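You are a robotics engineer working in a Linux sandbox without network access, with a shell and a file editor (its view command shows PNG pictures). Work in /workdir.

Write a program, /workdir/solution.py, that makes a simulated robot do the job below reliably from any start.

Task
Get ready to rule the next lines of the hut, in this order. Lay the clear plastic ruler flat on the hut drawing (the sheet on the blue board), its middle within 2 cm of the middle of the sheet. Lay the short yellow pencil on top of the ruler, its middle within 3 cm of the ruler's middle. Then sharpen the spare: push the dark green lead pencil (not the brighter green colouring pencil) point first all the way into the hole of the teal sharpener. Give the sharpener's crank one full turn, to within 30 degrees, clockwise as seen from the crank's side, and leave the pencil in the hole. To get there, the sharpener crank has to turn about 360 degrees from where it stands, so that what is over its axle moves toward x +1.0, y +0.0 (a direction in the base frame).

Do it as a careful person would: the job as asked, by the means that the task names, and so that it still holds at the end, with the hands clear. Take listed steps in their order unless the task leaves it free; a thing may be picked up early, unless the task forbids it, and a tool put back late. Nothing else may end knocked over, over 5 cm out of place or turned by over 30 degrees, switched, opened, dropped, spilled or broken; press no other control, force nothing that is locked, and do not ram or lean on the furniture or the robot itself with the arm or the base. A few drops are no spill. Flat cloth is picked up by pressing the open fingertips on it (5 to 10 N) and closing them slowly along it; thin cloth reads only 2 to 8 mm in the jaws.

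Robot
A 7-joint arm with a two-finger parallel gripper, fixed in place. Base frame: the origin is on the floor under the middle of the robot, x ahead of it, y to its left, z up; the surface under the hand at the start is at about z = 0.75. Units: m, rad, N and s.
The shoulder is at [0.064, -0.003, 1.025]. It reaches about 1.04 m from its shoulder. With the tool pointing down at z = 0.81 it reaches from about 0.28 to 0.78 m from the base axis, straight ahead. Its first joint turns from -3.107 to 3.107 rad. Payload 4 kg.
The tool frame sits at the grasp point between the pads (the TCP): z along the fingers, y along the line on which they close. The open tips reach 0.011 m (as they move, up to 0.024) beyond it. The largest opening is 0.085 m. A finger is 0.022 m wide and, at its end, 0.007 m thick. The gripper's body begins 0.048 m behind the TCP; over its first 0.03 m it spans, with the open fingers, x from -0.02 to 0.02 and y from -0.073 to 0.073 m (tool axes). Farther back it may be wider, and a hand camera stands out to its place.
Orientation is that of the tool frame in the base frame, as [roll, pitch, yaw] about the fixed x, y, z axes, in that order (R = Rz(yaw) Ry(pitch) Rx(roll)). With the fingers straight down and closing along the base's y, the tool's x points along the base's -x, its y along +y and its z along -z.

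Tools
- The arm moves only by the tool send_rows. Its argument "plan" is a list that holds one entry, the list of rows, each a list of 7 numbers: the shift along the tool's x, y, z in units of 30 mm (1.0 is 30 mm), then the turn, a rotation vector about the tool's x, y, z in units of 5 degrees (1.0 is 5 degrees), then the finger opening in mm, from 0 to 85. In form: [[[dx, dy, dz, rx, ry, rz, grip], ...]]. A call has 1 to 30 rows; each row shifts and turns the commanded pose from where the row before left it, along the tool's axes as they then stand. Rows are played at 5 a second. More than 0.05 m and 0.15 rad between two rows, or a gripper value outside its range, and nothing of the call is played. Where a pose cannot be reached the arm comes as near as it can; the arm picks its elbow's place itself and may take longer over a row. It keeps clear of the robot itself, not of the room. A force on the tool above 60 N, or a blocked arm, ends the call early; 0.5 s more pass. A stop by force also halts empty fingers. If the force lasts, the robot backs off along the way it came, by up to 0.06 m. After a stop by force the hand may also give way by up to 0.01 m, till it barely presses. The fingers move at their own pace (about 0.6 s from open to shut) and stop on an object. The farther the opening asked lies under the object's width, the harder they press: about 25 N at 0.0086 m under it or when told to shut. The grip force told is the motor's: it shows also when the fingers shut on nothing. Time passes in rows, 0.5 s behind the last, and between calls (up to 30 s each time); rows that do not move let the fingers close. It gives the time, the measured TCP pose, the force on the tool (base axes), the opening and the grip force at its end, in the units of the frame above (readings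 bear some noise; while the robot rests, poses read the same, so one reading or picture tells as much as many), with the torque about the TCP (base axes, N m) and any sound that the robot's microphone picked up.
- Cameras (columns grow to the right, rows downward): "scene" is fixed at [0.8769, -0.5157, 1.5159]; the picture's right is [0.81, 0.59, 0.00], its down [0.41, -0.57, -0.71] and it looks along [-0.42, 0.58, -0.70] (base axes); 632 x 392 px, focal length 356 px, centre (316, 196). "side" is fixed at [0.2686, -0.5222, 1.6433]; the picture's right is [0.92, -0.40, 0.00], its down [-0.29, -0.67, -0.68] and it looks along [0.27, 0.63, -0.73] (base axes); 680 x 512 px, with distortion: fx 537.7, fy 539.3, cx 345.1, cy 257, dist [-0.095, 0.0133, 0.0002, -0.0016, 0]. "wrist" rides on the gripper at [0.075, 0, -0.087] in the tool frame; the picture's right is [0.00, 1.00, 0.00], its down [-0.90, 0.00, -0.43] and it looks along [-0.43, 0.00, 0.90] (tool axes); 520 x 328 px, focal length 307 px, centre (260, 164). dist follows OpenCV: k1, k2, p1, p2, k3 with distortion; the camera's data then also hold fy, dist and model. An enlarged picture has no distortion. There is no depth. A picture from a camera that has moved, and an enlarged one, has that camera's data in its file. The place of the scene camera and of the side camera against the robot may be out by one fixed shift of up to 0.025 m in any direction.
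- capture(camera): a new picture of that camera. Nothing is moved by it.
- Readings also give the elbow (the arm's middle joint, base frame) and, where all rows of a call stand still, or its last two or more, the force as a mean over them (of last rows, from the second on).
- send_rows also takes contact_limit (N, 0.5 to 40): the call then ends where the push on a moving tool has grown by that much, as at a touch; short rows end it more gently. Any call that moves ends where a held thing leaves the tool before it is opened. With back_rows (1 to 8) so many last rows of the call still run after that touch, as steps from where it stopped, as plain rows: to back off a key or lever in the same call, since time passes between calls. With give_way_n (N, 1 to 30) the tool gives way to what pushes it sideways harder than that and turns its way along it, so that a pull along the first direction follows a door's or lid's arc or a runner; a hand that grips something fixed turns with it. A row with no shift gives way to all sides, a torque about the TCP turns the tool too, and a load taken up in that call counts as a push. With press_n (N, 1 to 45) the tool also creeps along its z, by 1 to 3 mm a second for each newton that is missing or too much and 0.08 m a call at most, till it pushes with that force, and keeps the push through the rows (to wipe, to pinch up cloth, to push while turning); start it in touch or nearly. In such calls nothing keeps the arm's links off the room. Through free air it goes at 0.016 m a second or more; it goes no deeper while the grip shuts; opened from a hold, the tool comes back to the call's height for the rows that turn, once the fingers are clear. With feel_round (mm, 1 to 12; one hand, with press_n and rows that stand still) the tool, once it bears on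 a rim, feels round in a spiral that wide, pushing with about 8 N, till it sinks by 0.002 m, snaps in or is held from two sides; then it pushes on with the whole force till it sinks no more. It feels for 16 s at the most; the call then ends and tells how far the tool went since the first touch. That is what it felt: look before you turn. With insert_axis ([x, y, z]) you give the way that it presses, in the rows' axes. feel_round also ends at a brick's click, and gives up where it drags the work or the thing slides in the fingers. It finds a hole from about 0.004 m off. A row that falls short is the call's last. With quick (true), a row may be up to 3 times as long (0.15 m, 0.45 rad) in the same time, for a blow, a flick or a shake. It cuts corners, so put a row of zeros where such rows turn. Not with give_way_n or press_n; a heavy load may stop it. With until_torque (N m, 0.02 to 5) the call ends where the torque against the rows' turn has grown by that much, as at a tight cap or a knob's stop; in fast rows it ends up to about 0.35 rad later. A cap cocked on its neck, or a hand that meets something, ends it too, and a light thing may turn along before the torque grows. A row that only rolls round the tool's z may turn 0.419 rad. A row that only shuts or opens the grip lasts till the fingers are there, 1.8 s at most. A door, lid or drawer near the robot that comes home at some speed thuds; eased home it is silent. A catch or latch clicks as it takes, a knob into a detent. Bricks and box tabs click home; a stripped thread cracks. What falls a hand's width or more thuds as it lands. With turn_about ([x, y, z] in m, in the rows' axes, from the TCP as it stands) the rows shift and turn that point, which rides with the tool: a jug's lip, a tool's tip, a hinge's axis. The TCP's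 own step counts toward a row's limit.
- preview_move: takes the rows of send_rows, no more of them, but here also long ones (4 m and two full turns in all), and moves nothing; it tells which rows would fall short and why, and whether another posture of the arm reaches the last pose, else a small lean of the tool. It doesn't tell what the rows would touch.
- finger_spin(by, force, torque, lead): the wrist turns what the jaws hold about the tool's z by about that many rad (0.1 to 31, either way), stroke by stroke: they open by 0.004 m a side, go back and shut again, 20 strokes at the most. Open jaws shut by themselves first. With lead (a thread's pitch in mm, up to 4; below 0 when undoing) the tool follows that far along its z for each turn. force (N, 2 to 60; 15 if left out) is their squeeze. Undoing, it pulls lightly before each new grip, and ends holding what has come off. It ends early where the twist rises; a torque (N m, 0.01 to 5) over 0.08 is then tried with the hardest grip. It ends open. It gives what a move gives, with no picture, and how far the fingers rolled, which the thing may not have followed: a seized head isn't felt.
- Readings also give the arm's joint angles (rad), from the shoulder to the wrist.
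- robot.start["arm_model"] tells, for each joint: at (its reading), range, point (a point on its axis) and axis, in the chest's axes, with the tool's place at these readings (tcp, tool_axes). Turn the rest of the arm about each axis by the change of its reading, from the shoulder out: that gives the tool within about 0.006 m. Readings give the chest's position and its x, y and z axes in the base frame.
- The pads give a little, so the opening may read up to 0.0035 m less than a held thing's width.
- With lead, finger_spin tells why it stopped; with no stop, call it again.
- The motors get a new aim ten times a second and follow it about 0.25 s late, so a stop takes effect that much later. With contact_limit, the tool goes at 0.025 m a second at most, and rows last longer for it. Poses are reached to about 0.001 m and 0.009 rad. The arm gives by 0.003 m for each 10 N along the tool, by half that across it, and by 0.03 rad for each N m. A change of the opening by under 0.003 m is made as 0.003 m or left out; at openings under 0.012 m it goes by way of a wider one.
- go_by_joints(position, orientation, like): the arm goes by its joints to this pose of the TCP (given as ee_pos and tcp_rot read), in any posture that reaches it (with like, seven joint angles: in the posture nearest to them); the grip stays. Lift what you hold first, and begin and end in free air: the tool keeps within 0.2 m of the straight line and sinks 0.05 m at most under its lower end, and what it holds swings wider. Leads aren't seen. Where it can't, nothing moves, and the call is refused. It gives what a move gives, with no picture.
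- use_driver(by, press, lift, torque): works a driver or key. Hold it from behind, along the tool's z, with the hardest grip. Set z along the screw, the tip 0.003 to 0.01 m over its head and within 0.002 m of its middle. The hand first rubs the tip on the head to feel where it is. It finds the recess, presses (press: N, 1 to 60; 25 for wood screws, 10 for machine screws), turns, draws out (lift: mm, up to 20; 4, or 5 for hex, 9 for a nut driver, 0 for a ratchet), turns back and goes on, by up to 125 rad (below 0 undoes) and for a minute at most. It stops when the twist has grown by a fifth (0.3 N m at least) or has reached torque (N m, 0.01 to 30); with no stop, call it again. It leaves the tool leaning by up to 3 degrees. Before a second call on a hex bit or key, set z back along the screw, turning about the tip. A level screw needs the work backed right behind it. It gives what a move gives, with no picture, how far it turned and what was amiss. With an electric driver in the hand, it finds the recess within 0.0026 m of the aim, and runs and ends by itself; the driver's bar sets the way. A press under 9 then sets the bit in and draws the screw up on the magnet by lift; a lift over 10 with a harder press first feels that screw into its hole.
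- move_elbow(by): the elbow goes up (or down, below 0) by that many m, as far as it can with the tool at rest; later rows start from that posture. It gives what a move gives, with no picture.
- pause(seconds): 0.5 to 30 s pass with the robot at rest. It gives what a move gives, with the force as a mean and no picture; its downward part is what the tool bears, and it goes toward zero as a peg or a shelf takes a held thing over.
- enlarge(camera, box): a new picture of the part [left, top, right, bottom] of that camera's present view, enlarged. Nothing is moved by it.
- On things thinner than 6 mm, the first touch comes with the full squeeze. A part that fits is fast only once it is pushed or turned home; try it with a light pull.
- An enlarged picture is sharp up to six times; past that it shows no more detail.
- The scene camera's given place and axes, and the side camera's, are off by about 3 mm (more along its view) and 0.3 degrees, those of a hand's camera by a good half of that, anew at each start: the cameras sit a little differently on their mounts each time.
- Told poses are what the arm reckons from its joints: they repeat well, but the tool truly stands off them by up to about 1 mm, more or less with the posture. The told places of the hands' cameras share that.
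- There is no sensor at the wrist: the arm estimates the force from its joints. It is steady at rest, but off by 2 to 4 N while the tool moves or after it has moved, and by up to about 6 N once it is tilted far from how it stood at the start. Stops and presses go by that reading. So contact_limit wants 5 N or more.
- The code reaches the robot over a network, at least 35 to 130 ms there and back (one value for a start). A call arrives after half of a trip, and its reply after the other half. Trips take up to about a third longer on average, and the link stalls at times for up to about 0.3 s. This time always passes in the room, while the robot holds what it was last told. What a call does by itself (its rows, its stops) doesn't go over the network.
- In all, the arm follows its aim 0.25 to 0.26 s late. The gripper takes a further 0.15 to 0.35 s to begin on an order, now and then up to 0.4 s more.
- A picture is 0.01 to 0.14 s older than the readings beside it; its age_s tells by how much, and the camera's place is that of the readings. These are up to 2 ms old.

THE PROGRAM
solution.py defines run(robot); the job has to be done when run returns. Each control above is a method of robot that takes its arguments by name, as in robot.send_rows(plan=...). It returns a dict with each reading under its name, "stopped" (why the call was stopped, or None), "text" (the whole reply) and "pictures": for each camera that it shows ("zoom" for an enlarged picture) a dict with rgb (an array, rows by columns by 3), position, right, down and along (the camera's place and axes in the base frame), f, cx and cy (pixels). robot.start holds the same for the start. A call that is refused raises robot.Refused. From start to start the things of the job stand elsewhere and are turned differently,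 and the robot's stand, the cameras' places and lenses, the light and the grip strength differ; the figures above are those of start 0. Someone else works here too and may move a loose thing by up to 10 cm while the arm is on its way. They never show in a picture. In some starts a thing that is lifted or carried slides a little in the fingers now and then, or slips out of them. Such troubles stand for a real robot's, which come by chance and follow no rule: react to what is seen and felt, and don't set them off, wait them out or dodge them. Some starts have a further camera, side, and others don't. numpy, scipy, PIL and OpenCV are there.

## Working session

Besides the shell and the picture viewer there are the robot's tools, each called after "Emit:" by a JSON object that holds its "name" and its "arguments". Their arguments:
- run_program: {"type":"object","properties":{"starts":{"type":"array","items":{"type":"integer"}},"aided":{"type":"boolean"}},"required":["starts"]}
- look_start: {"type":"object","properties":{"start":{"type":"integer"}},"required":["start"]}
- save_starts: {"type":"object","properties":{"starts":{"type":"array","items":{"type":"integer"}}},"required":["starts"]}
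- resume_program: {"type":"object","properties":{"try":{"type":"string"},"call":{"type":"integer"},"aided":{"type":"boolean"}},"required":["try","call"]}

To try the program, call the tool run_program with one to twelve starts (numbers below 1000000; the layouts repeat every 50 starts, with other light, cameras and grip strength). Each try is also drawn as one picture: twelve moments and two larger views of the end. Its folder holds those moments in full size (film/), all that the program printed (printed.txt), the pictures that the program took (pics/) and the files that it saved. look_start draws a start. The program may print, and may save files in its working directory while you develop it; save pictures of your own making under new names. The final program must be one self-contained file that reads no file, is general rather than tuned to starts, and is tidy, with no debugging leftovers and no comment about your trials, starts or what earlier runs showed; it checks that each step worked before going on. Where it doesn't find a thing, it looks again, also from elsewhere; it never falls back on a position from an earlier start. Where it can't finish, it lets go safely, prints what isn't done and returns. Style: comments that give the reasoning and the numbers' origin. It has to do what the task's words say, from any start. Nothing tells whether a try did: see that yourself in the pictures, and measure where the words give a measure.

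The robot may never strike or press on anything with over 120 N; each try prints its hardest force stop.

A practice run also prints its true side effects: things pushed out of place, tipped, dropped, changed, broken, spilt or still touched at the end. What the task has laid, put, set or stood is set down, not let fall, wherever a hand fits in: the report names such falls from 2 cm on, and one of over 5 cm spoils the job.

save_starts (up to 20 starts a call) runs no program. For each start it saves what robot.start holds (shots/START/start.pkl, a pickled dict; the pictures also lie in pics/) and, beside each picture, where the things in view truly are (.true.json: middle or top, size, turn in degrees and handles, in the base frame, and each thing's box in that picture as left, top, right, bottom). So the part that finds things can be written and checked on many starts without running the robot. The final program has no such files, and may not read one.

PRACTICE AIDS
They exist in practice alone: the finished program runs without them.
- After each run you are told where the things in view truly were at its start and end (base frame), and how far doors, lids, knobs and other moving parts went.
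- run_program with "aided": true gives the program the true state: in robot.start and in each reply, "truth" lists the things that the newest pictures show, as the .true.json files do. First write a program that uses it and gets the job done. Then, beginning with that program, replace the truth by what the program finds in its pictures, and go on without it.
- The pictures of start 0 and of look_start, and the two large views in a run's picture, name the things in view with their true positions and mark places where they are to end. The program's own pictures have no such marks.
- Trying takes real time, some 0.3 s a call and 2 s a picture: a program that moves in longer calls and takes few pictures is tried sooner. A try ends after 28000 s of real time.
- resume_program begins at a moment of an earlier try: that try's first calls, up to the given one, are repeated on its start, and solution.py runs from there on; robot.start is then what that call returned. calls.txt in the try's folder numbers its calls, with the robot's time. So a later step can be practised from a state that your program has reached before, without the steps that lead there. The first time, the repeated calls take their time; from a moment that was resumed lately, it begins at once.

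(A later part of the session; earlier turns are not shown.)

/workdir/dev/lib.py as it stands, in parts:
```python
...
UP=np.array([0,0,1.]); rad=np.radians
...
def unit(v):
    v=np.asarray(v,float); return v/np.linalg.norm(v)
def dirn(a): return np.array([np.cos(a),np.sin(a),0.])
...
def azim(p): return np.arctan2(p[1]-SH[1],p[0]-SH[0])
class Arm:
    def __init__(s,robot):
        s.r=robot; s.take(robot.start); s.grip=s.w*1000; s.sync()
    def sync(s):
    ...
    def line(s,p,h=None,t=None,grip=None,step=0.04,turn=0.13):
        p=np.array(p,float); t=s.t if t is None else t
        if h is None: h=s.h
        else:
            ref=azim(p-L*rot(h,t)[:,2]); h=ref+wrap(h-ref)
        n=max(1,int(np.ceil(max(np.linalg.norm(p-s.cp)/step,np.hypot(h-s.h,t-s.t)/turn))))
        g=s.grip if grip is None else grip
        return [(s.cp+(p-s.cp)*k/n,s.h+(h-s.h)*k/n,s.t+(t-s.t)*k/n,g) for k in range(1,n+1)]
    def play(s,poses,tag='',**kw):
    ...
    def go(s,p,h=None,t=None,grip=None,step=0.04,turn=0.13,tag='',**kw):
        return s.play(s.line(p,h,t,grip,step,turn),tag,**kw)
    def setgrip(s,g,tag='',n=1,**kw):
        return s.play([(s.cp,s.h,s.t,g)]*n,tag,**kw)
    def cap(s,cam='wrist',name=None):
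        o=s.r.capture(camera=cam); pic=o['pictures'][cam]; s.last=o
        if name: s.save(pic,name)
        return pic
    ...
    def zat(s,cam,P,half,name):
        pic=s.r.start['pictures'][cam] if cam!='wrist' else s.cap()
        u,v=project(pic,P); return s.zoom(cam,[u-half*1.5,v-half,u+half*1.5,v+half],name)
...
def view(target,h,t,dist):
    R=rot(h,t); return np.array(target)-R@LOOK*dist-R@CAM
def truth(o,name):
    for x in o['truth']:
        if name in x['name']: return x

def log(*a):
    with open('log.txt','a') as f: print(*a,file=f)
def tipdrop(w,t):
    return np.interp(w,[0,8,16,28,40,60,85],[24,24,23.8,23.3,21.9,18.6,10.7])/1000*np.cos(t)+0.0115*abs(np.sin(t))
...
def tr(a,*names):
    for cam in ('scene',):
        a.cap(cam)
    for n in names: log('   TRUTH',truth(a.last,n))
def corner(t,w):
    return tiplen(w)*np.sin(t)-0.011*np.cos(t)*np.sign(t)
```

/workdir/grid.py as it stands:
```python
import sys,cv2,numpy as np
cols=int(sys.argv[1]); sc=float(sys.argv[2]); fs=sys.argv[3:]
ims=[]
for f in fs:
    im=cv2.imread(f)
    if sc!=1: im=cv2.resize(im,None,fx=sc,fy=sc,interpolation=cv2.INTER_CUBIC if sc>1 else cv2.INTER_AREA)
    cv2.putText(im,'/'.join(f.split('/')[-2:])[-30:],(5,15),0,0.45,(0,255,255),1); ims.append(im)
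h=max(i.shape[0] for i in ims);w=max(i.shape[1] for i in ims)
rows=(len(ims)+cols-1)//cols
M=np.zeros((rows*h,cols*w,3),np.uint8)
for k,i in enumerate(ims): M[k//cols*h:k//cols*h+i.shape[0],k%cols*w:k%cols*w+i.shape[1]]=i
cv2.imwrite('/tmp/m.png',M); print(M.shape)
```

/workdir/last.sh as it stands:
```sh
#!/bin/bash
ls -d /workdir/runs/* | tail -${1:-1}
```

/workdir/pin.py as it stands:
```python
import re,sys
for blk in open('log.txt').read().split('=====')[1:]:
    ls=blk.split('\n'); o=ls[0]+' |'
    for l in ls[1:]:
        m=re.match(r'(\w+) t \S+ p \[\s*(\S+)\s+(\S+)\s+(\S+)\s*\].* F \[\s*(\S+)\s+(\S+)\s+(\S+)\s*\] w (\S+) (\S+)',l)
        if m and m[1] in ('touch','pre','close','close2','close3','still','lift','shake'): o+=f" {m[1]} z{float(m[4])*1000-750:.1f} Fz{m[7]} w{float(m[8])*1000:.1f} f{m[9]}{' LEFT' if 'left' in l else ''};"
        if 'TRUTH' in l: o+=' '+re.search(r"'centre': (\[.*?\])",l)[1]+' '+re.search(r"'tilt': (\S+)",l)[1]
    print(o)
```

View /tmp/m.png

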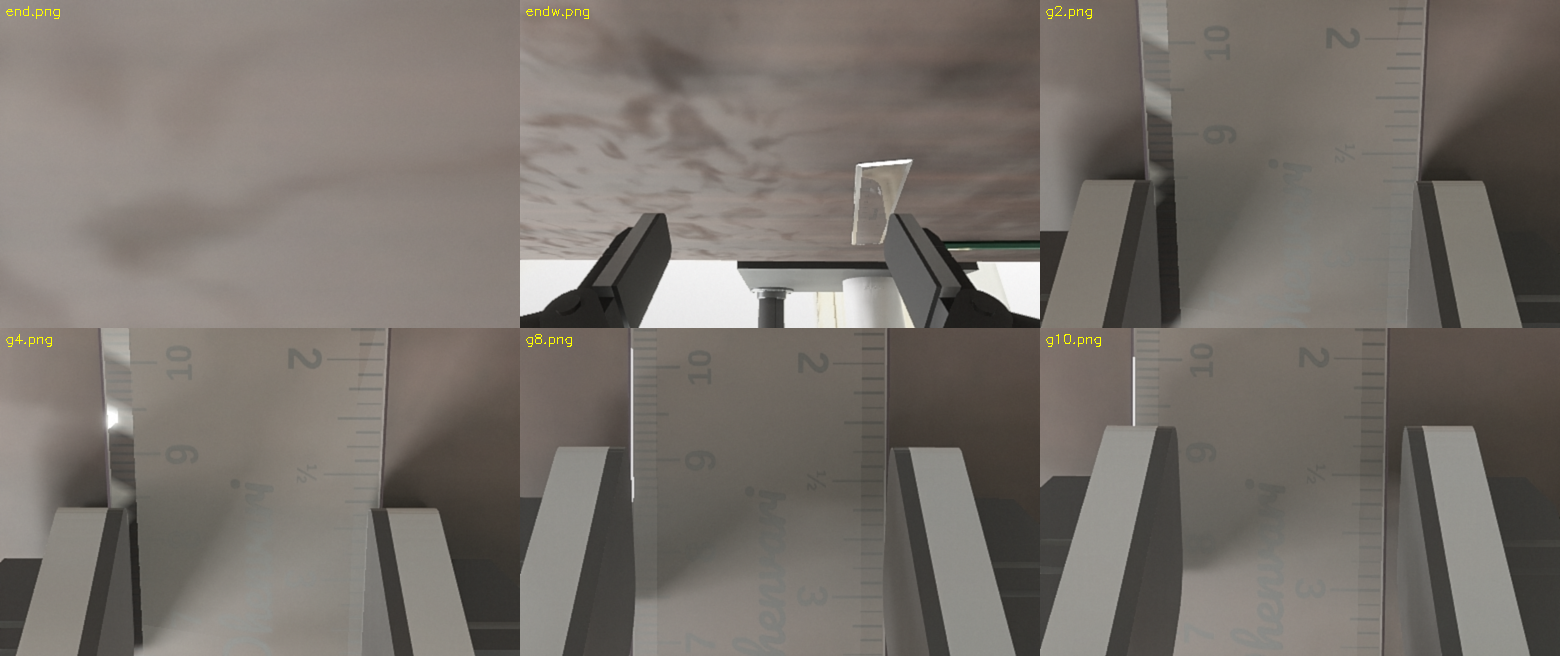

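```bash
cd /workdir; cat > dev/e6.py <<'E'
def run(robot):
    a=Arm(robot)
    R=truth(robot.start,'ruler'); c=np.array(R['centre'])
    a.go([c[0],c[1],0.81],0,0,tag='look'); a.cap('wrist')
    k=0
    for td,pre,gw in [(td,pre,gw) for td in (0,15,30,40) for pre in (0,0.6) for gw in (25,24,23,21)]:
        R=truth(a.o,'ruler') or R; c=np.array(R['centre']); t=rad(td); h=rad(R['yaw']); 
        if np.cos(h)<0: h+=np.pi
        log('=====',td,pre,gw); k+=1
        g=c-dirn(h)*corner(t,28); z0=0.75+tipdrop(32,t)
        a.go([g[0],g[1],z0+0.006],h,t,grip=33,tag='over')
        for i in range(3):
            a.go([g[0],g[1],z0-0.004],step=0.001,contact_limit=5,tag='touch'); z=a.cp.copy()
            if a.p[2]<z0+0.0007: break
        if pre: a.go(a.cp-[0,0,pre/1000],tag='pre')
        a.setgrip(gw,'close')
        a.go(a.cp+[0,0,0.012],step=0.004,tag='lift'); log('TRUTH',truth(a.o,'ruler'))
        a.go(z+[0,0,0.002],step=0.01,tag='down'); a.setgrip(36,'open'); a.go(a.cp+[0,0,0.005],tag='up')
E
cat dev/lib.py dev/e6.py > solution.py
```

```text
(no output)
```

Emit:
{"name": "run_program", "arguments": {"starts": [4], "aided": true}}

```text
start 4: the program crashed; ended at 0 s after 1 calls; force stops 0; side effects: none; picture: runs/009_start4/film.png
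truly, at the start (base frame, m): clear ruler middle [0.455, 0.423, 0.751], turned 0.0 degrees; green writing pad top [0.66, 0.548, 0.763], turned -90.0 degrees; short yellow pencil middle [0.256, 0.421, 0.754], turned -90.0 degrees; green soft lead pencil middle [0.307, 0.106, 0.754], turned 2.0 degrees; hole of the pencil sharpener top [0.65, -0.146, 0.824], turned -90.0 degrees; sharpener crank middle [0.65, -0.197, 0.8], turned to 0.0 degrees (shut 0.0, open 360.0); white eraser middle [0.58, 0.295, 0.756], turned -65.0 degrees; long set square middle [0.599, -0.016, 0.751], turned -86.0 degrees; even-sided set square middle [0.683, 0.114, 0.751], turned -86.0 degrees; protractor middle [0.686, 0.247, 0.751], turned -98.0 degrees
truly, at the end (base frame, m): clear ruler middle [0.455, 0.423, 0.751], turned 0.0 degrees; green writing pad top [0.66, 0.548, 0.763], turned -90.0 degrees; short yellow pencil middle [0.256, 0.421, 0.754], turned -90.0 degrees; green soft lead pencil middle [0.307, 0.106, 0.754], turned 2.0 degrees; hole of the pencil sharpener top [0.65, -0.146, 0.824], turned -90.0 degrees; sharpener crank middle [0.65, -0.197, 0.8], turned to 0.0 degrees (shut 0.0, open 360.0); white eraser middle [0.58, 0.295, 0.756], turned -65.0 degrees; long set square middle [0.599, -0.016, 0.751], turned -86.0 degrees; even-sided set square middle [0.683, 0.114, 0.751], turned -86.0 degrees; protractor middle [0.686, 0.247, 0.751], turned -98.0 degrees
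truly, parts that move: sharpener crank turns from 0 (shut) to 360 (open) degrees: 0 at the start, 0 to 0 on the way, 0 at the end
Traceback (most recent call last):
  File "solution.py", line 89, in run
    a.go([c[0],c[1],0.81],0,0,tag='look'); a.cap('wrist')
    ~~~~^^^^^^^^^^^^^^^^^^^^^^^^^^^^^^^^^
  File "solution.py", line 47, in go
    return s.play(s.line(p,h,t,grip,step,turn),tag,**kw)
           ~~~~~~^^^^^^^^^^^^^^^^^^^^^^^^^^^^^^^^^^^^^^^
  File "solution.py", line 40, in play
    o=s.take(s.r.send_rows(plan=[s.rows(part)],**kw))
             ~~~~~~~~~~~~~^^^^^^^^^^^^^^^^^^^^^^^^^^
Refused: 85.2 is not a number from 0 to 85
```

```bash
cd $(/workdir/last.sh); python3 /workdir/pin.py
```

```text
Traceback (most recent call last):
  File "/workdir/pin.py", line 2, in <module>
    for blk in open('log.txt').read().split('=====')[1:]:
               ~~~~^^^^^^^^^^^
FileNotFoundError: [Errno 2] No such file or directory: 'log.txt'
```

```bash
cd /workdir; sed -i 's/s.grip=s.w\*1000/s.grip=min(85,s.w*1000)/' dev/lib.py; cat dev/lib.py dev/e6.py > solution.py
```

```text
(no output)
```

Emit:
{"name": "run_program", "arguments": {"starts": [4], "aided": true}}

```text
start 4: the program ran to its end; ended at 340 s after 242 calls; force stops 0; side effects: none; picture: runs/010_start4/film.png
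truly, at the start (base frame, m): clear ruler middle [0.455, 0.423, 0.751], turned 0.0 degrees; green writing pad top [0.66, 0.548, 0.763], turned -90.0 degrees; short yellow pencil middle [0.256, 0.421, 0.754], turned -90.0 degrees; green soft lead pencil middle [0.307, 0.106, 0.754], turned 2.0 degrees; hole of the pencil sharpener top [0.65, -0.146, 0.824], turned -90.0 degrees; sharpener crank middle [0.65, -0.197, 0.8], turned to 0.0 degrees (shut 0.0, open 360.0); white eraser middle [0.58, 0.295, 0.756], turned -65.0 degrees; long set square middle [0.599, -0.016, 0.751], turned -86.0 degrees; even-sided set square middle [0.683, 0.114, 0.751], turned -86.0 degrees; protractor middle [0.686, 0.247, 0.751], turned -98.0 degrees
truly, at the end (base frame, m): clear ruler middle [0.437, 0.468, 0.751], turned 23.0 degrees; green writing pad top [0.66, 0.548, 0.763], turned -90.0 degrees; short yellow pencil middle [0.256, 0.421, 0.754], turned -90.0 degrees; green soft lead pencil middle [0.307, 0.106, 0.754], turned 2.0 degrees; hole of the pencil sharpener top [0.65, -0.146, 0.824], turned -90.0 degrees; sharpener crank middle [0.65, -0.197, 0.8], turned to 0.0 degrees (shut 0.0, open 360.0); white eraser middle [0.58, 0.295, 0.756], turned -65.0 degrees; drawing of the hut middle [0.655, 0.55, 0.763], its own corners [[0.76, 0.401, 0.763], [0.76, 0.698, 0.763], [0.55, 0.698, 0.763], [0.55, 0.401, 0.763]], 100% lying open; green writing pad middle [0.66, 0.548, 0.761], turned 93.0 degrees; blue lap board middle [0.668, 0.549, 0.755], turned 91.0 degrees; protractor middle [0.686, 0.247, 0.751], turned -98.0 degrees; even-sided set square middle [0.683, 0.114, 0.751], turned -86.0 degrees
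truly, parts that move: sharpener crank turns from 0 (shut) to 360 (open) degrees: 0 at the start, 0 to 0 on the way, 0 at the end
```

```bash
cd $(/workdir/last.sh); python3 /workdir/pin.py
```

```text
 0 0 25 | touch z23.3 Fz1.6 w33.2 f0.0; close z23.9 Fz2. w25.2 f0.0; lift z35.8 Fz-0.3 w25.2 f0.1; [0.425, 0.496, 0.751] 0,
 0 0 24 | touch z23.5 Fz1.6 w33.2 f0.1; close z24.4 Fz1.9 w24.5 f0.3; lift z35.3 Fz-0.3 w24.5 f0.1; [0.425, 0.496, 0.751] 0,
 0 0 23 | touch z23.4 Fz0.6 w33.7 f0.3; close z24.7 Fz2.3 w23.6 f0.0; lift z34.9 Fz0. w23.6 f0.1; [0.425, 0.496, 0.751] 0,
 0 0 21 | touch z23.2 Fz1.1 w33.7 f0.3; close z25.2 Fz2.8 w21.6 f0.1; lift z35.1 Fz-0.6 w21.6 f0.1; [0.425, 0.495, 0.751] 0,
 0 0.6 25 | touch z23.3 Fz2.2 w33.7 f0.1; pre z23.3 Fz3.6 w33.7 f0.1; close z24.5 Fz4.2 w24.0 f1.8; lift z34.9 Fz0.8 w23.6 f0.1; [0.424, 0.495, 0.751] 0,
 0 0.6 24 | touch z23.4 Fz1.3 w33.7 f0.2; pre z23.4 Fz2.7 w33.7 f0.0; close z24.4 Fz4.8 w24.5 f0.4; lift z34.9 Fz0.2 w24.5 f0.0; [0.423, 0.495, 0.751] 0,
 0 0.6 23 | touch z23.2 Fz2.1 w33.2 f0.3; pre z23.2 Fz2.7 w33.2 f0.1; close z24.7 Fz4.2 w23.1 f0.0; lift z34.8 Fz-0.3 w23.1 f0.0; [0.424, 0.494, 0.751] 0,
 0 0.6 21 | touch z23.2 Fz1.7 w33.2 f0.0; pre z23.2 Fz2.9 w33.2 f0.1; close z24.9 Fz4.5 w21.6 f1.1; lift z34.9 Fz-0.4 w21.3 f0.1; [0.424, 0.494, 0.751] 0,
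 15 0 25 | touch z25.3 Fz0.7 w33.2 f0.2; close z27.4 Fz0.8 w25.2 f0.1 LEFT; lift z39.8 Fz-0.8 w25.2 f0.0; [0.423, 0.498, 0.751] 0,
 15 0 24 | touch z25.4 Fz1.1 w33.2 f0.4; close z27.5 Fz0.4 w24.5 f0.1 LEFT; lift z39.2 Fz-0.2 w24.5 f0.1; [0.424, 0.495, 0.751] 0,
 15 0 23 | touch z25.4 Fz1.1 w33.7 f0.0; close z27.5 Fz1.3 w22.8 f0.2 LEFT; lift z40.0 Fz-0.1 w22.8 f0.1; [0.425, 0.492, 0.751] 0,
 15 0 21 | touch z25.4 Fz0.8 w32.8 f0.1; close z27.1 Fz-0.9 w21.3 f0.1 LEFT; lift z39.6 Fz0.5 w21.3 f0.1; [0.426, 0.493, 0.751] 0,
 15 0.6 25 | touch z25.4 Fz0.2 w33.2 f0.0; pre z25.4 Fz1.9 w33.2 f0.3; close z25.9 Fz2.6 w25.7 f1.2; lift z36.9 Fz-1.7 w25.7 f1.9; [0.426, 0.492, 0.762] 0,
 15 0.6 24 | touch z25.5 Fz0.5 w33.2 f0.0; pre z25.4 Fz1.9 w33.2 f0.3; close z26.6 Fz2.2 w24.8 f0.4 LEFT; lift z39.0 Fz-0.1 w24.8 f0.0; [0.426, 0.491, 0.751] 0,
 15 0.6 23 | touch z25.6 Fz0.7 w32.8 f0.0; pre z25.6 Fz1.8 w32.8 f0.3; close z27.3 Fz1.7 w21.9 f0.1 LEFT; lift z39.9 Fz-1.1 w23.1 f0.1; [0.425, 0.491, 0.751] 0,
 15 0.6 21 | touch z25.4 Fz1. w33.2 f0.1; pre z25.4 Fz2. w33.2 f0.1; close z27.3 Fz2. w21.3 f0.2 LEFT; lift z39.5 Fz-0.8 w21.3 f0.0; [0.426, 0.489, 0.751] 0,
 30 0 25 | touch z25.7 Fz0.2 w33.2 f0.0; close z27.9 Fz0.9 w21.3 f0.1 LEFT; lift z39.4 Fz-1.2 w24.8 f0.1; [0.429, 0.484, 0.751] 0,
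 30 0 24 | touch z25.7 Fz0.4 w32.8 f0.1; close z27.7 Fz0.4 w23.6 f0.0 LEFT; lift z40.1 Fz-1.4 w23.6 f0.1; [0.43, 0.481, 0.751] 0,
 30 0 23 | touch z25.6 Fz-0.4 w32.8 f0.1; close z27.7 Fz0.1 w20.1 f0.1 LEFT; lift z40.1 Fz-2. w22.8 f0.1; [0.43, 0.481, 0.751] 0,
 30 0 21 | touch z25.5 Fz1.2 w32.8 f0.3; close z27.7 Fz0. w20.7 f0.1 LEFT; lift z39.9 Fz-1.2 w20.7 f0.2; [0.43, 0.483, 0.751] 0,
 30 0.6 25 | touch z26.0 Fz0.7 w32.8 f0.3; pre z26.0 Fz1.1 w32.8 f0.0; close z27.4 Fz2.5 w25.2 f0.1 LEFT; lift z39.3 Fz-1.4 w25.2 f0.0; [0.431, 0.478, 0.751] 0,
 30 0.6 24 | touch z25.8 Fz0.7 w33.2 f0.4; pre z25.8 Fz1.8 w33.2 f0.0; close z27.4 Fz0.5 w23.6 f0.0 LEFT; lift z39.4 Fz-1.3 w23.6 f0.1; [0.43, 0.482, 0.751] 0,
 30 0.6 23 | touch z25.6 Fz-1.1 w32.8 f0.1; pre z25.5 Fz0.6 w32.8 f0.6; close z27.5 Fz-0.9 w23.1 f0.1 LEFT; lift z40.3 Fz-0.6 w23.6 f0.0; [0.429, 0.485, 0.751] 0,
 30 0.6 21 | touch z25.6 Fz0.3 w33.7 f0.1; pre z25.6 Fz1.6 w33.7 f0.1; close z27.6 Fz0.6 w21.9 f0.3 LEFT; lift z39.3 Fz-1.6 w21.9 f0.1; [0.43, 0.484, 0.751] 0,
 40 0 25 | touch z25.1 Fz-0.6 w33.2 f0.0; close z26.8 Fz-0.4 w24.5 f0.1 LEFT; lift z39.0 Fz-0.9 w24.5 f0.1; [0.431, 0.481, 0.751] 0,
 40 0 24 | touch z24.9 Fz0.9 w32.8 f0.0; close z26.8 Fz-0.2 w24.0 f0.1 LEFT; lift z38.8 Fz-0.8 w24.0 f0.1; [0.433, 0.479, 0.751] 0,
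 40 0 23 | touch z25.0 Fz0.4 w33.2 f0.1; close z27.0 Fz-0.7 w23.1 f0.0 LEFT; lift z38.4 Fz-1.6 w23.1 f0.1; [0.434, 0.477, 0.751] 0,
 40 0 21 | touch z25.0 Fz-1. w33.2 f0.0; close z26.8 Fz-0.4 w20.7 f0.1 LEFT; lift z39.0 Fz-1.6 w20.7 f0.1; [0.433, 0.48, 0.751] 0,
 40 0.6 25 | touch z25.1 Fz0.3 w33.2 f0.2; pre z25.0 Fz1.4 w33.2 f0.3; close z26.6 Fz1.7 w15.1 f0.1 LEFT; lift z38.5 Fz-0.9 w25.2 f0.0; [0.435, 0.473, 0.751] 0,
 40 0.6 24 | touch z25.0 Fz0.1 w33.2 f0.2; pre z25.0 Fz1.6 w33.2 f0.1; close z26.8 Fz0.5 w24.0 f0.2 LEFT; lift z38.1 Fz-1.5 w24.0 f0.1; [0.437, 0.471, 0.751] 0,
 40 0.6 23 | touch z25.3 Fz0.1 w33.2 f0.0; pre z25.2 Fz1.5 w33.2 f0.0; close z26.7 Fz0.1 w23.6 f0.4 LEFT; lift z38.3 Fz-1.5 w23.6 f0.0; [0.438, 0.468, 0.751] 0,
 40 0.6 21 | touch z24.9 Fz0.3 w33.7 f0.3; pre z24.9 Fz1.3 w33.7 f0.4; close z26.3 Fz3.9 w20.7 f0.1; lift z32.3 Fz-2.3 w20.7 f0.0 LEFT; [0.437, 0.468, 0.751] 0,
```

```bash
cd /workdir; cat > dev/e7.py <<'E'
def run(robot):
    a=Arm(robot)
    R=truth(robot.start,'ruler'); c=np.array(R['centre'])
    a.go([c[0],c[1],0.81],0,0,tag='look'); a.cap('wrist')
    k=0
    for td,pre,gw in [(td,pre,gw) for td in (8,15,30) for pre in (0.6,1.3) for gw in (26.2,25.8,25.4,25.0,24.5)]:
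        R=truth(a.o,'ruler') or R; c=np.array(R['centre']); t=rad(td); h=rad(R['yaw']); 
        if np.cos(h)<0: h+=np.pi
        log('=====',td,pre,gw); k+=1
        g=c-dirn(h)*corner(t,28); z0=0.75+tipdrop(32,t)
        a.go([g[0],g[1],z0+0.006],h,t,grip=35,tag='over')
        for i in range(3):
            a.go([g[0],g[1],z0-0.004],step=0.001,contact_limit=5,tag='t'); z=a.cp.copy()
            if a.p[2]<z0+0.0007: break
        a.setgrip(29.5,'pre')
        if pre: a.go(a.cp-[0,0,pre/1000-0.0003],tag='p')
        a.setgrip(gw,'close')
        a.go(a.cp+[0,0,0.012],step=0.004,tag='lift')
        if truth(a.o,'ruler')['centre'][2]>0.755:
            p=a.cp.copy(); a.play(a.line(p+[0.0,0.12,0],h+0.6)); a.go(p,h,tag='shake')
        log('TRUTH',truth(a.o,'ruler'))
        a.go(z+[0,0,0.002],step=0.01,tag='down'); a.setgrip(36,'open'); a.go(a.cp+[0,0,0.005],tag='up')
E
cat dev/lib.py dev/e7.py > solution.py
python3 - <<'E'
import pickle,numpy as np
for s in (0,1,10):
  p=pickle.load(open(f'shots/{s}/start.pkl','rb'))['pictures']['wrist']
  g=p['rgb'].mean(2)
  for u in (180,260,340):
    v=np.argmax(np.abs(np.diff(g[:120,u])))+1
    r=p['along']+p['right']*(u-p['cx'])/p['f']+p['down']*(v-p['cy'])/p['f']; print(s,u,v,p['position']+r*(0.75-p['position'][2])/r[2])
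E
```

```text
0 180 75 [0.24873656 0.16694587 0.75      ]
0 260 75 [0.24885388 0.28673622 0.75      ]
0 340 75 [0.24897126 0.40659333 0.75      ]
1 180 80 [ 0.43063158 -0.27667092  0.75      ]
1 260 103 [ 0.46453653 -0.16047807  0.75      ]
1 340 76 [ 0.42509187 -0.04479502  0.75      ]
10 180 32 [0.2000329  0.16732428 0.75      ]
10 260 108 [0.30443522 0.27444161 0.75      ]
10 340 32 [0.20061053 0.38221437 0.75      ]
```

Emit:
{"name": "run_program", "arguments": {"starts": [2], "aided": true}}

```text
start 2: the program ran to its end; ended at 405 s after 304 calls; force stops 0; side effects: none; picture: runs/011_start2/film.png
truly, at the start (base frame, m): clear ruler middle [0.399, 0.182, 0.751], turned 0.0 degrees; green writing pad top [0.66, 0.548, 0.763], turned -90.0 degrees; short yellow pencil middle [0.377, 0.524, 0.754], turned -90.0 degrees; green soft lead pencil middle [0.455, -0.078, 0.754], turned 104.0 degrees; hole of the pencil sharpener top [0.65, -0.146, 0.824], turned -90.0 degrees; sharpener crank middle [0.65, -0.197, 0.8], turned to 0.0 degrees (shut 0.0, open 360.0); long set square middle [0.599, -0.016, 0.751], turned -86.0 degrees
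truly, at the end (base frame, m): clear ruler middle [0.396, 0.184, 0.751], turned 7.0 degrees; green writing pad top [0.66, 0.548, 0.763], turned -90.0 degrees; short yellow pencil middle [0.377, 0.524, 0.754], turned -90.0 degrees; green soft lead pencil middle [0.455, -0.078, 0.754], turned 104.0 degrees; hole of the pencil sharpener top [0.65, -0.146, 0.824], turned -90.0 degrees; sharpener crank middle [0.65, -0.197, 0.8], turned to 0.0 degrees (shut 0.0, open 360.0); white eraser middle [0.58, 0.295, 0.756], turned -65.0 degrees; long set square middle [0.599, -0.016, 0.751], turned -86.0 degrees; even-sided set square middle [0.683, 0.114, 0.751], turned -86.0 degrees; protractor middle [0.686, 0.247, 0.751], turned -98.0 degrees; red coloured pencil middle [0.785, 0.169, 0.758], turned 89.0 degrees; orange coloured pencil middle [0.804, 0.162, 0.758], turned 90.0 degrees; green coloured pencil middle [0.823, 0.166, 0.758], turned 91.0 degrees; wooden pencil tray middle [0.835, 0.165, 0.756], turned -90.0 degrees; blue coloured pencil middle [0.842, 0.169, 0.758], turned 89.0 degrees; drawing of the hut middle [0.655, 0.55, 0.763], its own corners [[0.76, 0.401, 0.763], [0.76, 0.698, 0.763], [0.55, 0.698, 0.763], [0.55, 0.401, 0.763]], 100% lying open
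truly, parts that move: sharpener crank turns from 0 (shut) to 360 (open) degrees: 0 at the start, 0 to 0 on the way, 0 at the end; shavings drawer slides from 0 (shut) to 50 (open) mm: 0 at the start, 0 to 0 on the way, 0 at the end
```

```bash
cd $(/workdir/last.sh); python3 /workdir/pin.py
```

```text
 8 0.6 26.2 | pre z24.7 Fz0.6 w29.6 f0.0; close z24.9 Fz-0.5 w26.3 f1.3 LEFT; lift z37.2 Fz-0.2 w26.3 f0.7; shake z37.3 Fz-0.9 w26.3 f1.3; [0.399, 0.182, 0.763] 1,
 8 0.6 25.8 | pre z24.5 Fz1.1 w29.6 f0.7; close z25.0 Fz3.1 w25.9 f5.9; lift z35.5 Fz-1.6 w25.9 f5.3; shake z36.1 Fz-1.5 w25.2 f4.3; [0.399, 0.182, 0.762] 0,
 8 0.6 25.4 | pre z24.5 Fz0.8 w30.0 f0.5; close z25.0 Fz3.3 w25.9 f3.9; lift z35.6 Fz-2. w25.5 f2.9; shake z36.1 Fz-2.9 w25.2 f2.6; [0.399, 0.181, 0.762] 0,
 8 0.6 25.0 | pre z24.6 Fz2.5 w30.0 f0.8; close z26.0 Fz1.4 w25.2 f0.0 LEFT; lift z38.4 Fz-0.8 w25.2 f0.1; [0.399, 0.175, 0.751] 0,
 8 0.6 24.5 | pre z24.6 Fz0.2 w29.6 f0.1; close z25.2 Fz-0.1 w25.2 f1.0 LEFT; lift z37.2 Fz-1. w24.8 f0.1; [0.399, 0.175, 0.751] 0,
 8 1.3 26.2 | pre z24.7 Fz1.2 w30.0 f0.1; close z25.0 Fz4.1 w25.9 f4.7; lift z34.7 Fz-0.6 w25.9 f3.8; shake z35.0 Fz-0.6 w25.5 f3.6; [0.399, 0.175, 0.761] 0,
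 8 1.3 25.8 | pre z24.7 Fz0.2 w29.2 f0.2; close z25.0 Fz4.5 w25.5 f5.4; lift z35.1 Fz-1.3 w25.2 f4.2; shake z35.1 Fz-1.8 w25.2 f4.3; [0.399, 0.175, 0.761] 0,
 8 1.3 25.4 | pre z24.7 Fz0.1 w29.6 f0.0; close z24.9 Fz4.4 w25.9 f5.1; lift z35.1 Fz-1.7 w25.5 f3.9; shake z35.2 Fz-1.3 w25.5 f2.9; [0.399, 0.175, 0.761] 0,
 8 1.3 25.0 | pre z24.6 Fz-0.2 w30.0 f0.0; close z24.8 Fz4. w25.9 f4.7; lift z34.8 Fz-1.6 w25.5 f3.8; shake z35.7 Fz-1.2 w25.5 f2.9; [0.398, 0.175, 0.761] 0,
 8 1.3 24.5 | pre z24.6 Fz-0.2 w29.2 f0.2; close z24.8 Fz4.5 w26.3 f15.9; lift z31.8 Fz-0.5 w24.4 f0.0 LEFT; [0.398, 0.177, 0.751] 0,
 15 0.6 26.2 | pre z25.5 Fz0.7 w28.9 f0.5; close z25.8 Fz2.1 w25.2 f5.5; lift z36.4 Fz-2.2 w26.6 f0.1; [0.397, 0.176, 0.751] 0,
 15 0.6 25.8 | pre z25.4 Fz0. w30.0 f0.3; close z25.7 Fz2.3 w25.9 f4.2; lift z37.0 Fz-0.7 w25.9 f3.6; shake z36.8 Fz-1.1 w25.5 f3.6; [0.398, 0.175, 0.762] 0,
 15 0.6 25.4 | pre z25.3 Fz2.2 w29.6 f0.0; close z25.6 Fz2.8 w25.5 f5.3; lift z36.9 Fz-1.5 w25.5 f4.0; shake z36.3 Fz-0.3 w26.3 f0.2; [0.397, 0.174, 0.751] 0,
 15 0.6 25.0 | pre z25.5 Fz1.4 w30.0 f1.5; close z25.8 Fz2. w25.9 f1.4; lift z36.1 Fz-1.2 w25.9 f1.5; shake z36.9 Fz-1.1 w25.9 f1.7; [0.397, 0.175, 0.762] 0,
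 15 0.6 24.5 | pre z25.4 Fz-0.2 w29.6 f0.0; close z27.0 Fz-1.7 w24.8 f0.5 LEFT; lift z39.3 Fz-2.3 w24.8 f0.0; [0.397, 0.171, 0.751] 0,
 15 1.3 26.2 | pre z25.5 Fz0.6 w29.6 f0.1; close z25.6 Fz4.6 w25.9 f5.2; lift z35.6 Fz-1.6 w25.5 f4.1; shake z35.8 Fz-2. w25.5 f4.0; [0.396, 0.169, 0.761] 0,
 15 1.3 25.8 | pre z25.2 Fz1.4 w29.6 f0.1; close z25.7 Fz5.4 w25.9 f5.7; lift z35.2 Fz-1.6 w25.5 f3.8; shake z35.8 Fz-2. w25.5 f4.1; [0.396, 0.17, 0.761] 0,
 15 1.3 25.4 | pre z25.1 Fz0. w30.0 f0.2; close z27.1 Fz-1.3 w25.9 f0.1 LEFT; lift z38.9 Fz-0.3 w25.9 f0.1; [0.397, 0.167, 0.751] 0,
 15 1.3 25.0 | pre z25.6 Fz0.3 w28.9 f0.1; close z25.8 Fz3.2 w25.5 f6.4; lift z35.6 Fz-1.8 w25.9 f0.1; [0.396, 0.166, 0.751] 0,
 15 1.3 24.5 | pre z25.5 Fz0.2 w29.6 f0.0; close z27.3 Fz3.7 w19.2 f0.1 LEFT; lift z39.4 Fz-0.7 w24.8 f0.1; [0.396, 0.167, 0.751] 0,
 30 0.6 26.2 | pre z25.8 Fz0.8 w29.6 f0.0; close z26.0 Fz2.2 w25.9 f5.1; lift z37.4 Fz-0.5 w25.5 f4.5; shake z37.2 Fz-1.6 w25.2 f3.4; [0.397, 0.166, 0.762] 0,
 30 0.6 25.8 | pre z25.7 Fz0.5 w28.9 f0.0; close z27.1 Fz0.3 w25.9 f0.3 LEFT; lift z39.0 Fz-1.7 w25.9 f0.1; [0.397, 0.162, 0.751] 0,
 30 0.6 25.4 | pre z25.5 Fz0.8 w30.0 f0.5; close z25.8 Fz2.1 w25.5 f3.9; lift z36.8 Fz-2. w25.5 f3.6; shake z36.8 Fz-1.7 w25.2 f3.2; [0.398, 0.162, 0.762] 0,
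 30 0.6 25.0 | pre z25.8 Fz0.1 w30.0 f0.8; close z26.9 Fz-0.1 w24.8 f0.5 LEFT; lift z38.8 Fz-1.4 w24.8 f0.0; [0.397, 0.166, 0.751] 0,
 30 0.6 24.5 | pre z25.7 Fz0.5 w30.0 f0.2; close z27.1 Fz0.1 w24.8 f0.2 LEFT; lift z38.1 Fz-1.3 w24.4 f0.1; [0.397, 0.164, 0.751] 0,
 30 1.3 26.2 | pre z25.7 Fz1.7 w29.6 f0.1; close z25.9 Fz5.6 w25.9 f4.9; lift z35.6 Fz-1.5 w25.5 f2.9; shake z36.0 Fz-0.8 w25.5 f4.2; [0.397, 0.164, 0.761] 0,
 30 1.3 25.8 | pre z25.8 Fz0.6 w29.2 f0.2; close z25.8 Fz4.9 w25.5 f5.6; lift z36.3 Fz-0.7 w25.2 f4.4; shake z37.4 Fz-0.3 w25.9 f0.1; [0.397, 0.178, 0.751] 0,
 30 1.3 25.4 | pre z25.7 Fz-0.6 w29.2 f0.6; close z27.2 Fz7.2 w16.3 f1.5; lift z26.4 Fz1.6 w25.9 f0.7 LEFT; [0.397, 0.18, 0.751] 0,
 30 1.3 25.0 | pre z25.8 Fz-0.1 w30.0 f0.1; close z27.4 Fz-1. w25.2 f0.0 LEFT; lift z39.4 Fz-1.3 w25.2 f0.1; [0.396, 0.185, 0.751] 0,
 30 1.3 24.5 | pre z25.9 Fz0.1 w29.2 f0.1; close z27.0 Fz-1.6 w24.4 f0.0 LEFT; lift z39.1 Fz-2. w24.4 f0.0; [0.396, 0.184, 0.751] 0,
```

```bash
cd /workdir; cat > dev/e8.py <<'E'
def run(robot):
    a=Arm(robot)
    T={n:truth(robot.start,n) for n in ['green soft','hole','crank']}
    H=np.array(T['hole']['top']); ax=np.array(T['crank']['axis']); ax=unit(ax); hn=np.arctan2(ax[1],ax[0])
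    a.go(view(H,hn,rad(-25),0.17)+[0,0,0.1],hn,rad(-25),tag='v'); a.go(view(H,hn,rad(-25),0.17),tag='v'); a.cap('wrist','f0'); a.zat('wrist',H,55,'f1')
    P=np.array(T['crank']['pivot'])
    a.go(a.cp+[0,0,0.08],tag='up')
    a.go(view(P,azim(P),rad(20),0.2),azim(P),rad(20),tag='v'); a.cap('wrist','f2')
    a.go(view(P,hn+np.pi,rad(0),0.22),hn+np.pi,rad(0),tag='v'); a.cap('wrist','f3')
    c=np.array(T['green soft']['centre']); h=rad(T['green soft']['yaw'])
    a.go([c[0],c[1],0.92],h,0,tag='over'); a.cap('wrist','p0')
    G=truth(a.last,'green soft'); c=np.array(G['centre']); h=rad(G['yaw'])
    g=c-dirn(h)*0.02
    a.go([g[0],g[1],0.785],h,0,grip=25,tag='near')
    a.go([g[0],g[1],0.76],step=0.002,contact_limit=6,tag='touch')
    a.go(a.cp+[0,0,0.001],tag='up1'); z=a.p[2]-0.7535
    a.setgrip(0,'close'); a.go(a.cp+[0,0,0.03],step=0.015,tag='lift'); a.cap('wrist','p1'); tr(a,'green soft')
    pre=H+ax*(0.095+0.01)+[0,0,z]
    a.go(pre+ax*0.03,hn+np.pi,0,tag='carry'); a.go(pre,tag='pre'); tr(a,'green soft'); a.cap('wrist','p2')
    for i in range(14):
        a.go(a.cp-ax*0.005,step=0.0025,tag=f'in{i}'); log('   TRUTH',truth(a.o,'green soft'))
        if a.F@ax>12: break
    a.zat('side',H,40,'p3')
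    a.go(a.cp+ax*0.002,tag='relax')
    a.setgrip(25,'open'); a.go(a.cp+[0,0,0.08],step=0.02,tag='up'); tr(a,'green soft'); a.zat('side',H,40,'p4')
    k=np.array(T['crank']['handles'][0]); r=0.035; C=k+[0,0,r]; side=np.cross(ax,UP)
    a.go(k+[0,0,0.16],hn+np.pi,0,grip=30,tag='overk'); a.cap('wrist','k0')
    a.go(k+[0,0,0.012],step=0.01,contact_limit=8,tag='downk')
    a.setgrip(0,'close'); a.cap('wrist','k1')
    for i in range(12):
        ps=[(C+[0,0,0.012]-r*(np.cos(x)*UP+np.sin(x)*side),a.h,0,0) for x in rad(np.arange(1,5)*7.5+30*i)]
        a.play(ps,f'turn{i}'); log('   ',a.o['ft_torque'],truth(a.o,'crank')['now'])
    a.setgrip(30,'open'); a.go(a.cp+[0,0,0.12],step=0.02,tag='up'); tr(a,'green soft','crank'); a.zat('side',H,40,'k2')
E
cat dev/lib.py dev/e8.py > solution.py
```

```text
(no output)
```

Emit:
{"name": "run_program", "arguments": {"starts": [0], "aided": true}}

```text
start 0: the program ran to its end; ended at 73 s after 61 calls; force stops 0; side effects: none; picture: runs/012_start0/film.png
truly, at the start (base frame, m): clear ruler middle [0.433, 0.156, 0.751], turned 0.0 degrees; green writing pad top [0.66, 0.498, 0.763], turned -90.0 degrees; short yellow pencil middle [0.376, 0.661, 0.754], turned -90.0 degrees; green soft lead pencil middle [0.342, -0.043, 0.754], turned -87.0 degrees; hole of the pencil sharpener top [0.65, -0.196, 0.824], turned -90.0 degrees; sharpener crank middle [0.65, -0.247, 0.8], turned to 0.0 degrees (shut 0.0, open 360.0)
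truly, at the end (base frame, m): clear ruler middle [0.433, 0.156, 0.751], turned 0.0 degrees; green writing pad top [0.66, 0.498, 0.763], turned -90.0 degrees; short yellow pencil middle [0.376, 0.661, 0.754], turned -90.0 degrees; green soft lead pencil middle [0.288, 0.029, 0.754], turned -85.0 degrees; hole of the pencil sharpener top [0.65, -0.196, 0.824], turned -90.0 degrees; sharpener crank middle [0.651, -0.247, 0.8], turned to 357.7 degrees (shut 0.0, open 360.0); pink wax crayon middle [0.837, -0.155, 0.759], turned 0.0 degrees; brown wax crayon middle [0.833, -0.132, 0.759], turned 2.0 degrees; long set square middle [0.599, -0.066, 0.751], turned -86.0 degrees; blue wax crayon middle [0.837, -0.109, 0.759], turned -2.0 degrees; orange crayon tray middle [0.835, -0.1, 0.757], turned -90.0 degrees; green wax crayon middle [0.833, -0.086, 0.759], turned 0.0 degrees; yellow wax crayon middle [0.837, -0.063, 0.759], turned 2.0 degrees; ink pad lid middle [0.759, -0.56, 0.867], turned to 170.0 degrees (shut 0.0, open 170.0); red wax crayon middle [0.833, -0.04, 0.759], turned -2.0 degrees; even-sided set square middle [0.683, 0.064, 0.751], turned -86.0 degrees
truly, parts that move: sharpener crank turns from 0 (shut) to 360 (open) degrees: 0 at the start, 0 to 357.8 on the way, 357.7 at the end; shavings drawer slides from 0 (shut) to 50 (open) mm: 0 at the start, 0 to 0 on the way, 0 at the end; ink pad lid turns from 0 (shut) to 170 (open) degrees: 170 at the start, 170 to 170 on the way, 170 at the end
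```

```bash
cd $(/workdir/last.sh); cat log.txt | sed "s/q \[[^]]*\]//; s/rot \[[^]]*\]//; s/'name.*'centre'//; s/'size[^]]*\]//; s/stop  \[\]//" | cut -c1-130; for f in p3 p4 k2; do python3 -c "
import cv2; i=cv2.imread('$f.png'); cv2.imwrite('${f}s.png',cv2.resize(i,(435,328),interpolation=cv2.INTER_AREA))"; done; python3 ../../grid.py 4 0.9 f[0-3].png p[0-2].png p3s.png p4s.png k0.png k1.png k2s.png
```

```text
v t 4.1 p [ 0.65  -0.17   0.985] err [ 0.  -0.4 -0.1]  F [-3.3  0.2 -1.8] w 0.085 0.0  
v t 5.3 p [ 0.6497 -0.1701  0.8844] err [-0.3 -0.5 -0.7]  F [-1.8  0.  -1.1] w 0.085 0.1  
up t 6.5 p [ 0.6499 -0.1702  0.9654] err [-0.1 -0.6  0.3]  F [-1.1  0.9 -1.1] w 0.085 0.0  
v t 10.6 p [ 0.6292 -0.2198  0.9161] err [-0.5 -0.6  0.4]  F [-0.3 -0.4 -1.1] w 0.085 0.0  
v t 13.2 p [ 0.6498 -0.2463  0.9347] err [-0.2  0.3 -0.9]  F [-1.  -0.5  2.3] w 0.085 0.1  
over t 15.9 p [ 0.3416 -0.0428  0.9194] err [-0.4  0.2 -0.6]  F [-3.  -0.1  2.6] w 0.085 0.1  
near t 17.8 p [ 0.3405 -0.023   0.7847] err [-0.5  0.  -0.3]  F [-0.2 -0.8 -1.1] w 0.0254 0.2  
touch t 19.9 p [ 0.3405 -0.0232  0.7735] err [-0.5 -0.2 13.5]  F [-1.3  1.   0.5] w 0.0254 0.0  stop stopped in row 8: the force o
up1 t 20.7 p [ 0.3407 -0.023   0.7749] err [0.2 0.2 0.4]  F [-1.4  0.8 -0.6] w 0.0254 0.1  
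close t 22.1 p [ 0.3407 -0.023   0.7749] err [0.2 0.2 0.4]  F [-1.4  0.9 -0.5] w 0.0 19.5  stop  [('mean force', [-1.42, 0.91, -0.
lift t 23.2 p [ 0.3409 -0.0233  0.8054] err [ 0.4 -0.1  0.9]  F [-1.  -1.3 -2. ] w 0.0 19.6  
   TRUTH {: [0.288, 0.029, 0.754], , 'yaw': -85.0, 'tilt': 0, 'foot_top_z': [0.75, 0.757]}
carry t 25.7 p [ 0.6501 -0.062   0.8447] err [ 0.1 -1.  -0.7]  F [-2.  -1.1  0.5] w 0.0 19.0  
pre t 26.4 p [ 0.6503 -0.0907  0.8455] err [0.3 0.3 0.1]  F [-2.3 -0.1  1.1] w 0.0 18.9  
   TRUTH {: [0.288, 0.029, 0.754], , 'yaw': -85.0, 'tilt': 0, 'foot_top_z': [0.75, 0.757]}
in0 t 27.8 p [ 0.65   -0.0965  0.8453] err [ 0.  -0.5 -0.1]  F [-2.5  0.   1.3] w 0.0 19.1  
   TRUTH {: [0.288, 0.029, 0.754], , 'yaw': -85.0, 'tilt': 0, 'foot_top_z': [0.75, 0.757]}
in1 t 28.9 p [ 0.6504 -0.102   0.8459] err [ 0.4 -1.   0.5]  F [-1.8  1.1  0. ] w 0.0 19.2  
   TRUTH {: [0.288, 0.029, 0.754], , 'yaw': -85.0, 'tilt': 0, 'foot_top_z': [0.75, 0.757]}
in2 t 30.1 p [ 0.6497 -0.1066  0.8461] err [-0.3 -0.6  0.7]  F [-2.6 -0.4 -0.8] w 0.0 19.2  
   TRUTH {: [0.288, 0.029, 0.754], , 'yaw': -85.0, 'tilt': 0, 'foot_top_z': [0.75, 0.757]}
in3 t 31.2 p [ 0.6502 -0.1121  0.8455] err [ 0.2 -1.1  0.1]  F [-2.   0.2 -2. ] w 0.0 19.1  
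   TRUTH {: [0.288, 0.029, 0.754], , 'yaw': -85.0, 'tilt': 0, 'foot_top_z': [0.75, 0.757]}
in4 t 32.4 p [ 0.6507 -0.1168  0.8454] err [ 0.7 -0.8  0. ]  F [-1.2  1.2 -0.4] w 0.0 18.9  
   TRUTH {: [0.288, 0.029, 0.754], , 'yaw': -85.0, 'tilt': 0, 'foot_top_z': [0.75, 0.757]}
in5 t 33.6 p [ 0.6502 -0.1224  0.8456] err [ 0.2 -1.4  0.2]  F [-0.7 -0.4 -1.1] w 0.0 18.8  
   TRUTH {: [0.288, 0.029, 0.754], , 'yaw': -85.0, 'tilt': 0, 'foot_top_z': [0.75, 0.757]}
in6 t 34.5 p [ 0.6501 -0.1271  0.8456] err [ 0.1 -1.1  0.2]  F [-0.4  0.1 -0.9] w 0.0 18.5  
   TRUTH {: [0.288, 0.029, 0.754], , 'yaw': -85.0, 'tilt': 0, 'foot_top_z': [0.75, 0.757]}
in7 t 35.7 p [ 0.6499 -0.1327  0.8455] err [-0.1 -1.7  0.1]  F [-1.9  1.1  0.8] w 0.0 19.1  
   TRUTH {: [0.288, 0.029, 0.754], , 'yaw': -85.0, 'tilt': 0, 'foot_top_z': [0.75, 0.757]}
in8 t 36.8 p [ 0.6503 -0.1357  0.8457] err [0.3 0.3 0.3]  F [-2.7  3.3  0.8] w 0.0 19.2  
   TRUTH {: [0.288, 0.029, 0.754], , 'yaw': -85.0, 'tilt': 0, 'foot_top_z': [0.75, 0.757]}
in9 t 38.0 p [ 0.6502 -0.1357  0.8458] err [0.2 5.3 0.4]  F [-4.4  9.5  1.7] w 0.0 18.8  
   TRUTH {: [0.288, 0.029, 0.754], , 'yaw': -85.0, 'tilt': 0, 'foot_top_z': [0.75, 0.757]}
in10 t 39.2 p [ 0.6502 -0.1357  0.8458] err [ 0.2 10.3  0.4]  F [-5.7 15.3  2.5] w 0.0 18.7  
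   TRUTH {: [0.288, 0.029, 0.754], , 'yaw': -85.0, 'tilt': 0, 'foot_top_z': [0.75, 0.757]}
relax t 40.0 p [ 0.6502 -0.1357  0.8458] err [0.2 8.3 0.4]  F [-4.  12.4  1.8] w 0.0 19.5  
open t 41.6 p [ 0.6502 -0.1356  0.8458] err [0.2 8.4 0.4]  F [-2.2  1.  -0.3] w 0.025 0.0  stop  [('mean force', [-1.48, 1.11, -0.
up t 43.0 p [ 0.6501 -0.1463  0.9252] err [ 0.1 -2.3 -0.2]  F [-2.9  0.9  1.1] w 0.025 0.1  
   TRUTH {: [0.288, 0.029, 0.754], , 'yaw': -85.0, 'tilt': 0, 'foot_top_z': [0.75, 0.757]}
overk t 44.4 p [ 0.6493 -0.2588  0.9489] err [-0.7 -1.8 -0.1]  F [-2.2 -0.1  0.7] w 0.03 0.1  
downk t 51.1 p [ 0.6495 -0.2591  0.8012] err [-0.5 -2.1  0.2]  F [-2.9 -1.2  0.4] w 0.03 0.0  
close t 52.4 p [ 0.6494 -0.2591  0.8012] err [-0.6 -2.1  0.2]  F [-3.3 -1.   0.5] w 0.0137 24.7  stop  [('mean force', [-3.01, -1.
turn0 t 53.9 p [ 0.6335 -0.2593  0.8037] err [ 1.  -2.3 -2. ]  F [ 2.7 -1.5 -3. ] w 0.0137 24.7  
    [-0.17, 0.04, 0.09] 27.7
turn1 t 55.2 p [ 0.6212 -0.2589  0.8164] err [ 1.5 -1.9 -2.1]  F [ 3.8 -2.9 -4.2] w 0.0137 24.3  
    [-0.02, 0.05, 0.01] 54.8
turn2 t 56.6 p [ 0.6155 -0.259   0.8328] err [ 0.5 -2.  -3.2]  F [ 2.8 -0.4 -6. ] w 0.0137 24.6  
    [-0.35, 0.15, -0.03] 79.7
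turn3 t 58.0 p [ 0.6165 -0.2591  0.8513] err [-3.2 -2.1 -2.2]  F [-6.2  0.7 -4.6] w 0.014 24.7  
    [-0.18, 0.22, 0.04] 105.2
turn4 t 59.3 p [ 0.6256 -0.2592  0.8696] err [-6.9 -2.2  3.3]  F [-17.3   1.3   5.5] w 0.014 25.0  
    [0.27, 0.05, 0.15] 134.9
turn5 t 60.7 p [ 0.6484 -0.259   0.8748] err [-1.6 -2.   3.8]  F [-7.  0.  5.] w 0.014 24.6  
    [0.05, -0.03, 0.03] 177.1
turn6 t 62.0 p [ 0.6651 -0.2591  0.8689] err [-2.4 -2.1  2.6]  F [-6.3  0.7  4.3] w 0.0137 24.8  
    [-0.13, 0.01, 0.01] 205.4
turn7 t 63.4 p [ 0.6779 -0.259   0.8568] err [-2.4 -2.   3.3]  F [-7.6  2.7  3.7] w 0.0137 25.8  
    [-0.27, -0.17, -0.01] 233.0
turn8 t 64.8 p [ 0.6842 -0.2591  0.8406] err [-0.8 -2.1  4.6]  F [-5.  -0.4  5.7] w 0.0137 24.7  
    [0.16, -0.04, 0.12] 257.9
turn9 t 66.1 p [ 0.6841 -0.2591  0.8244] err [ 3.8 -2.1  5.9]  F [ 5.8 -2.   3.2] w 0.0137 24.6  
    [-0.03, -0.16, 0.03] 280.2
turn10 t 67.5 p [ 0.6753 -0.259   0.8038] err [ 7.8 -2.  -1.9]  F [16.5 -6.9 -9.2] w 0.0137 24.8  
    [0.03, -0.08, -0.07] 313.2
turn11 t 68.8 p [ 0.6513 -0.2589  0.797 ] err [ 1.3 -1.9 -4. ]  F [ 4.2 -2.2 -8.6] w 0.0137 24.6  
    [-0.13, 0.06, -0.02] 357.8
open t 70.6 p [ 0.6514 -0.2589  0.7972] err [ 1.4 -1.9 -3.8]  F [-0.9 -0.2  0.5] w 0.0296 0.1  stop  [('mean force', [-1.24, -0.06
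up t 72.4 p [ 0.6496 -0.2591  0.9213] err [-0.4 -2.1  0.3]  F [-1.5 -0.9 -0.9] w 0.0296 0.1  
   TRUTH {: [0.288, 0.029, 0.754], , 'yaw': -85.0, 'tilt': 0, 'foot_top_z': [0.75, 0.757]}
   TRUTH {: [0.651, -0.247, 0.8], 'handles': [[0.651, -0.257, 0.789]], 'moves': 'turns', 'axis': [0.0, 1.0, 0.0], 'pivot': [0.65, 
(885, 1872, 3)
```

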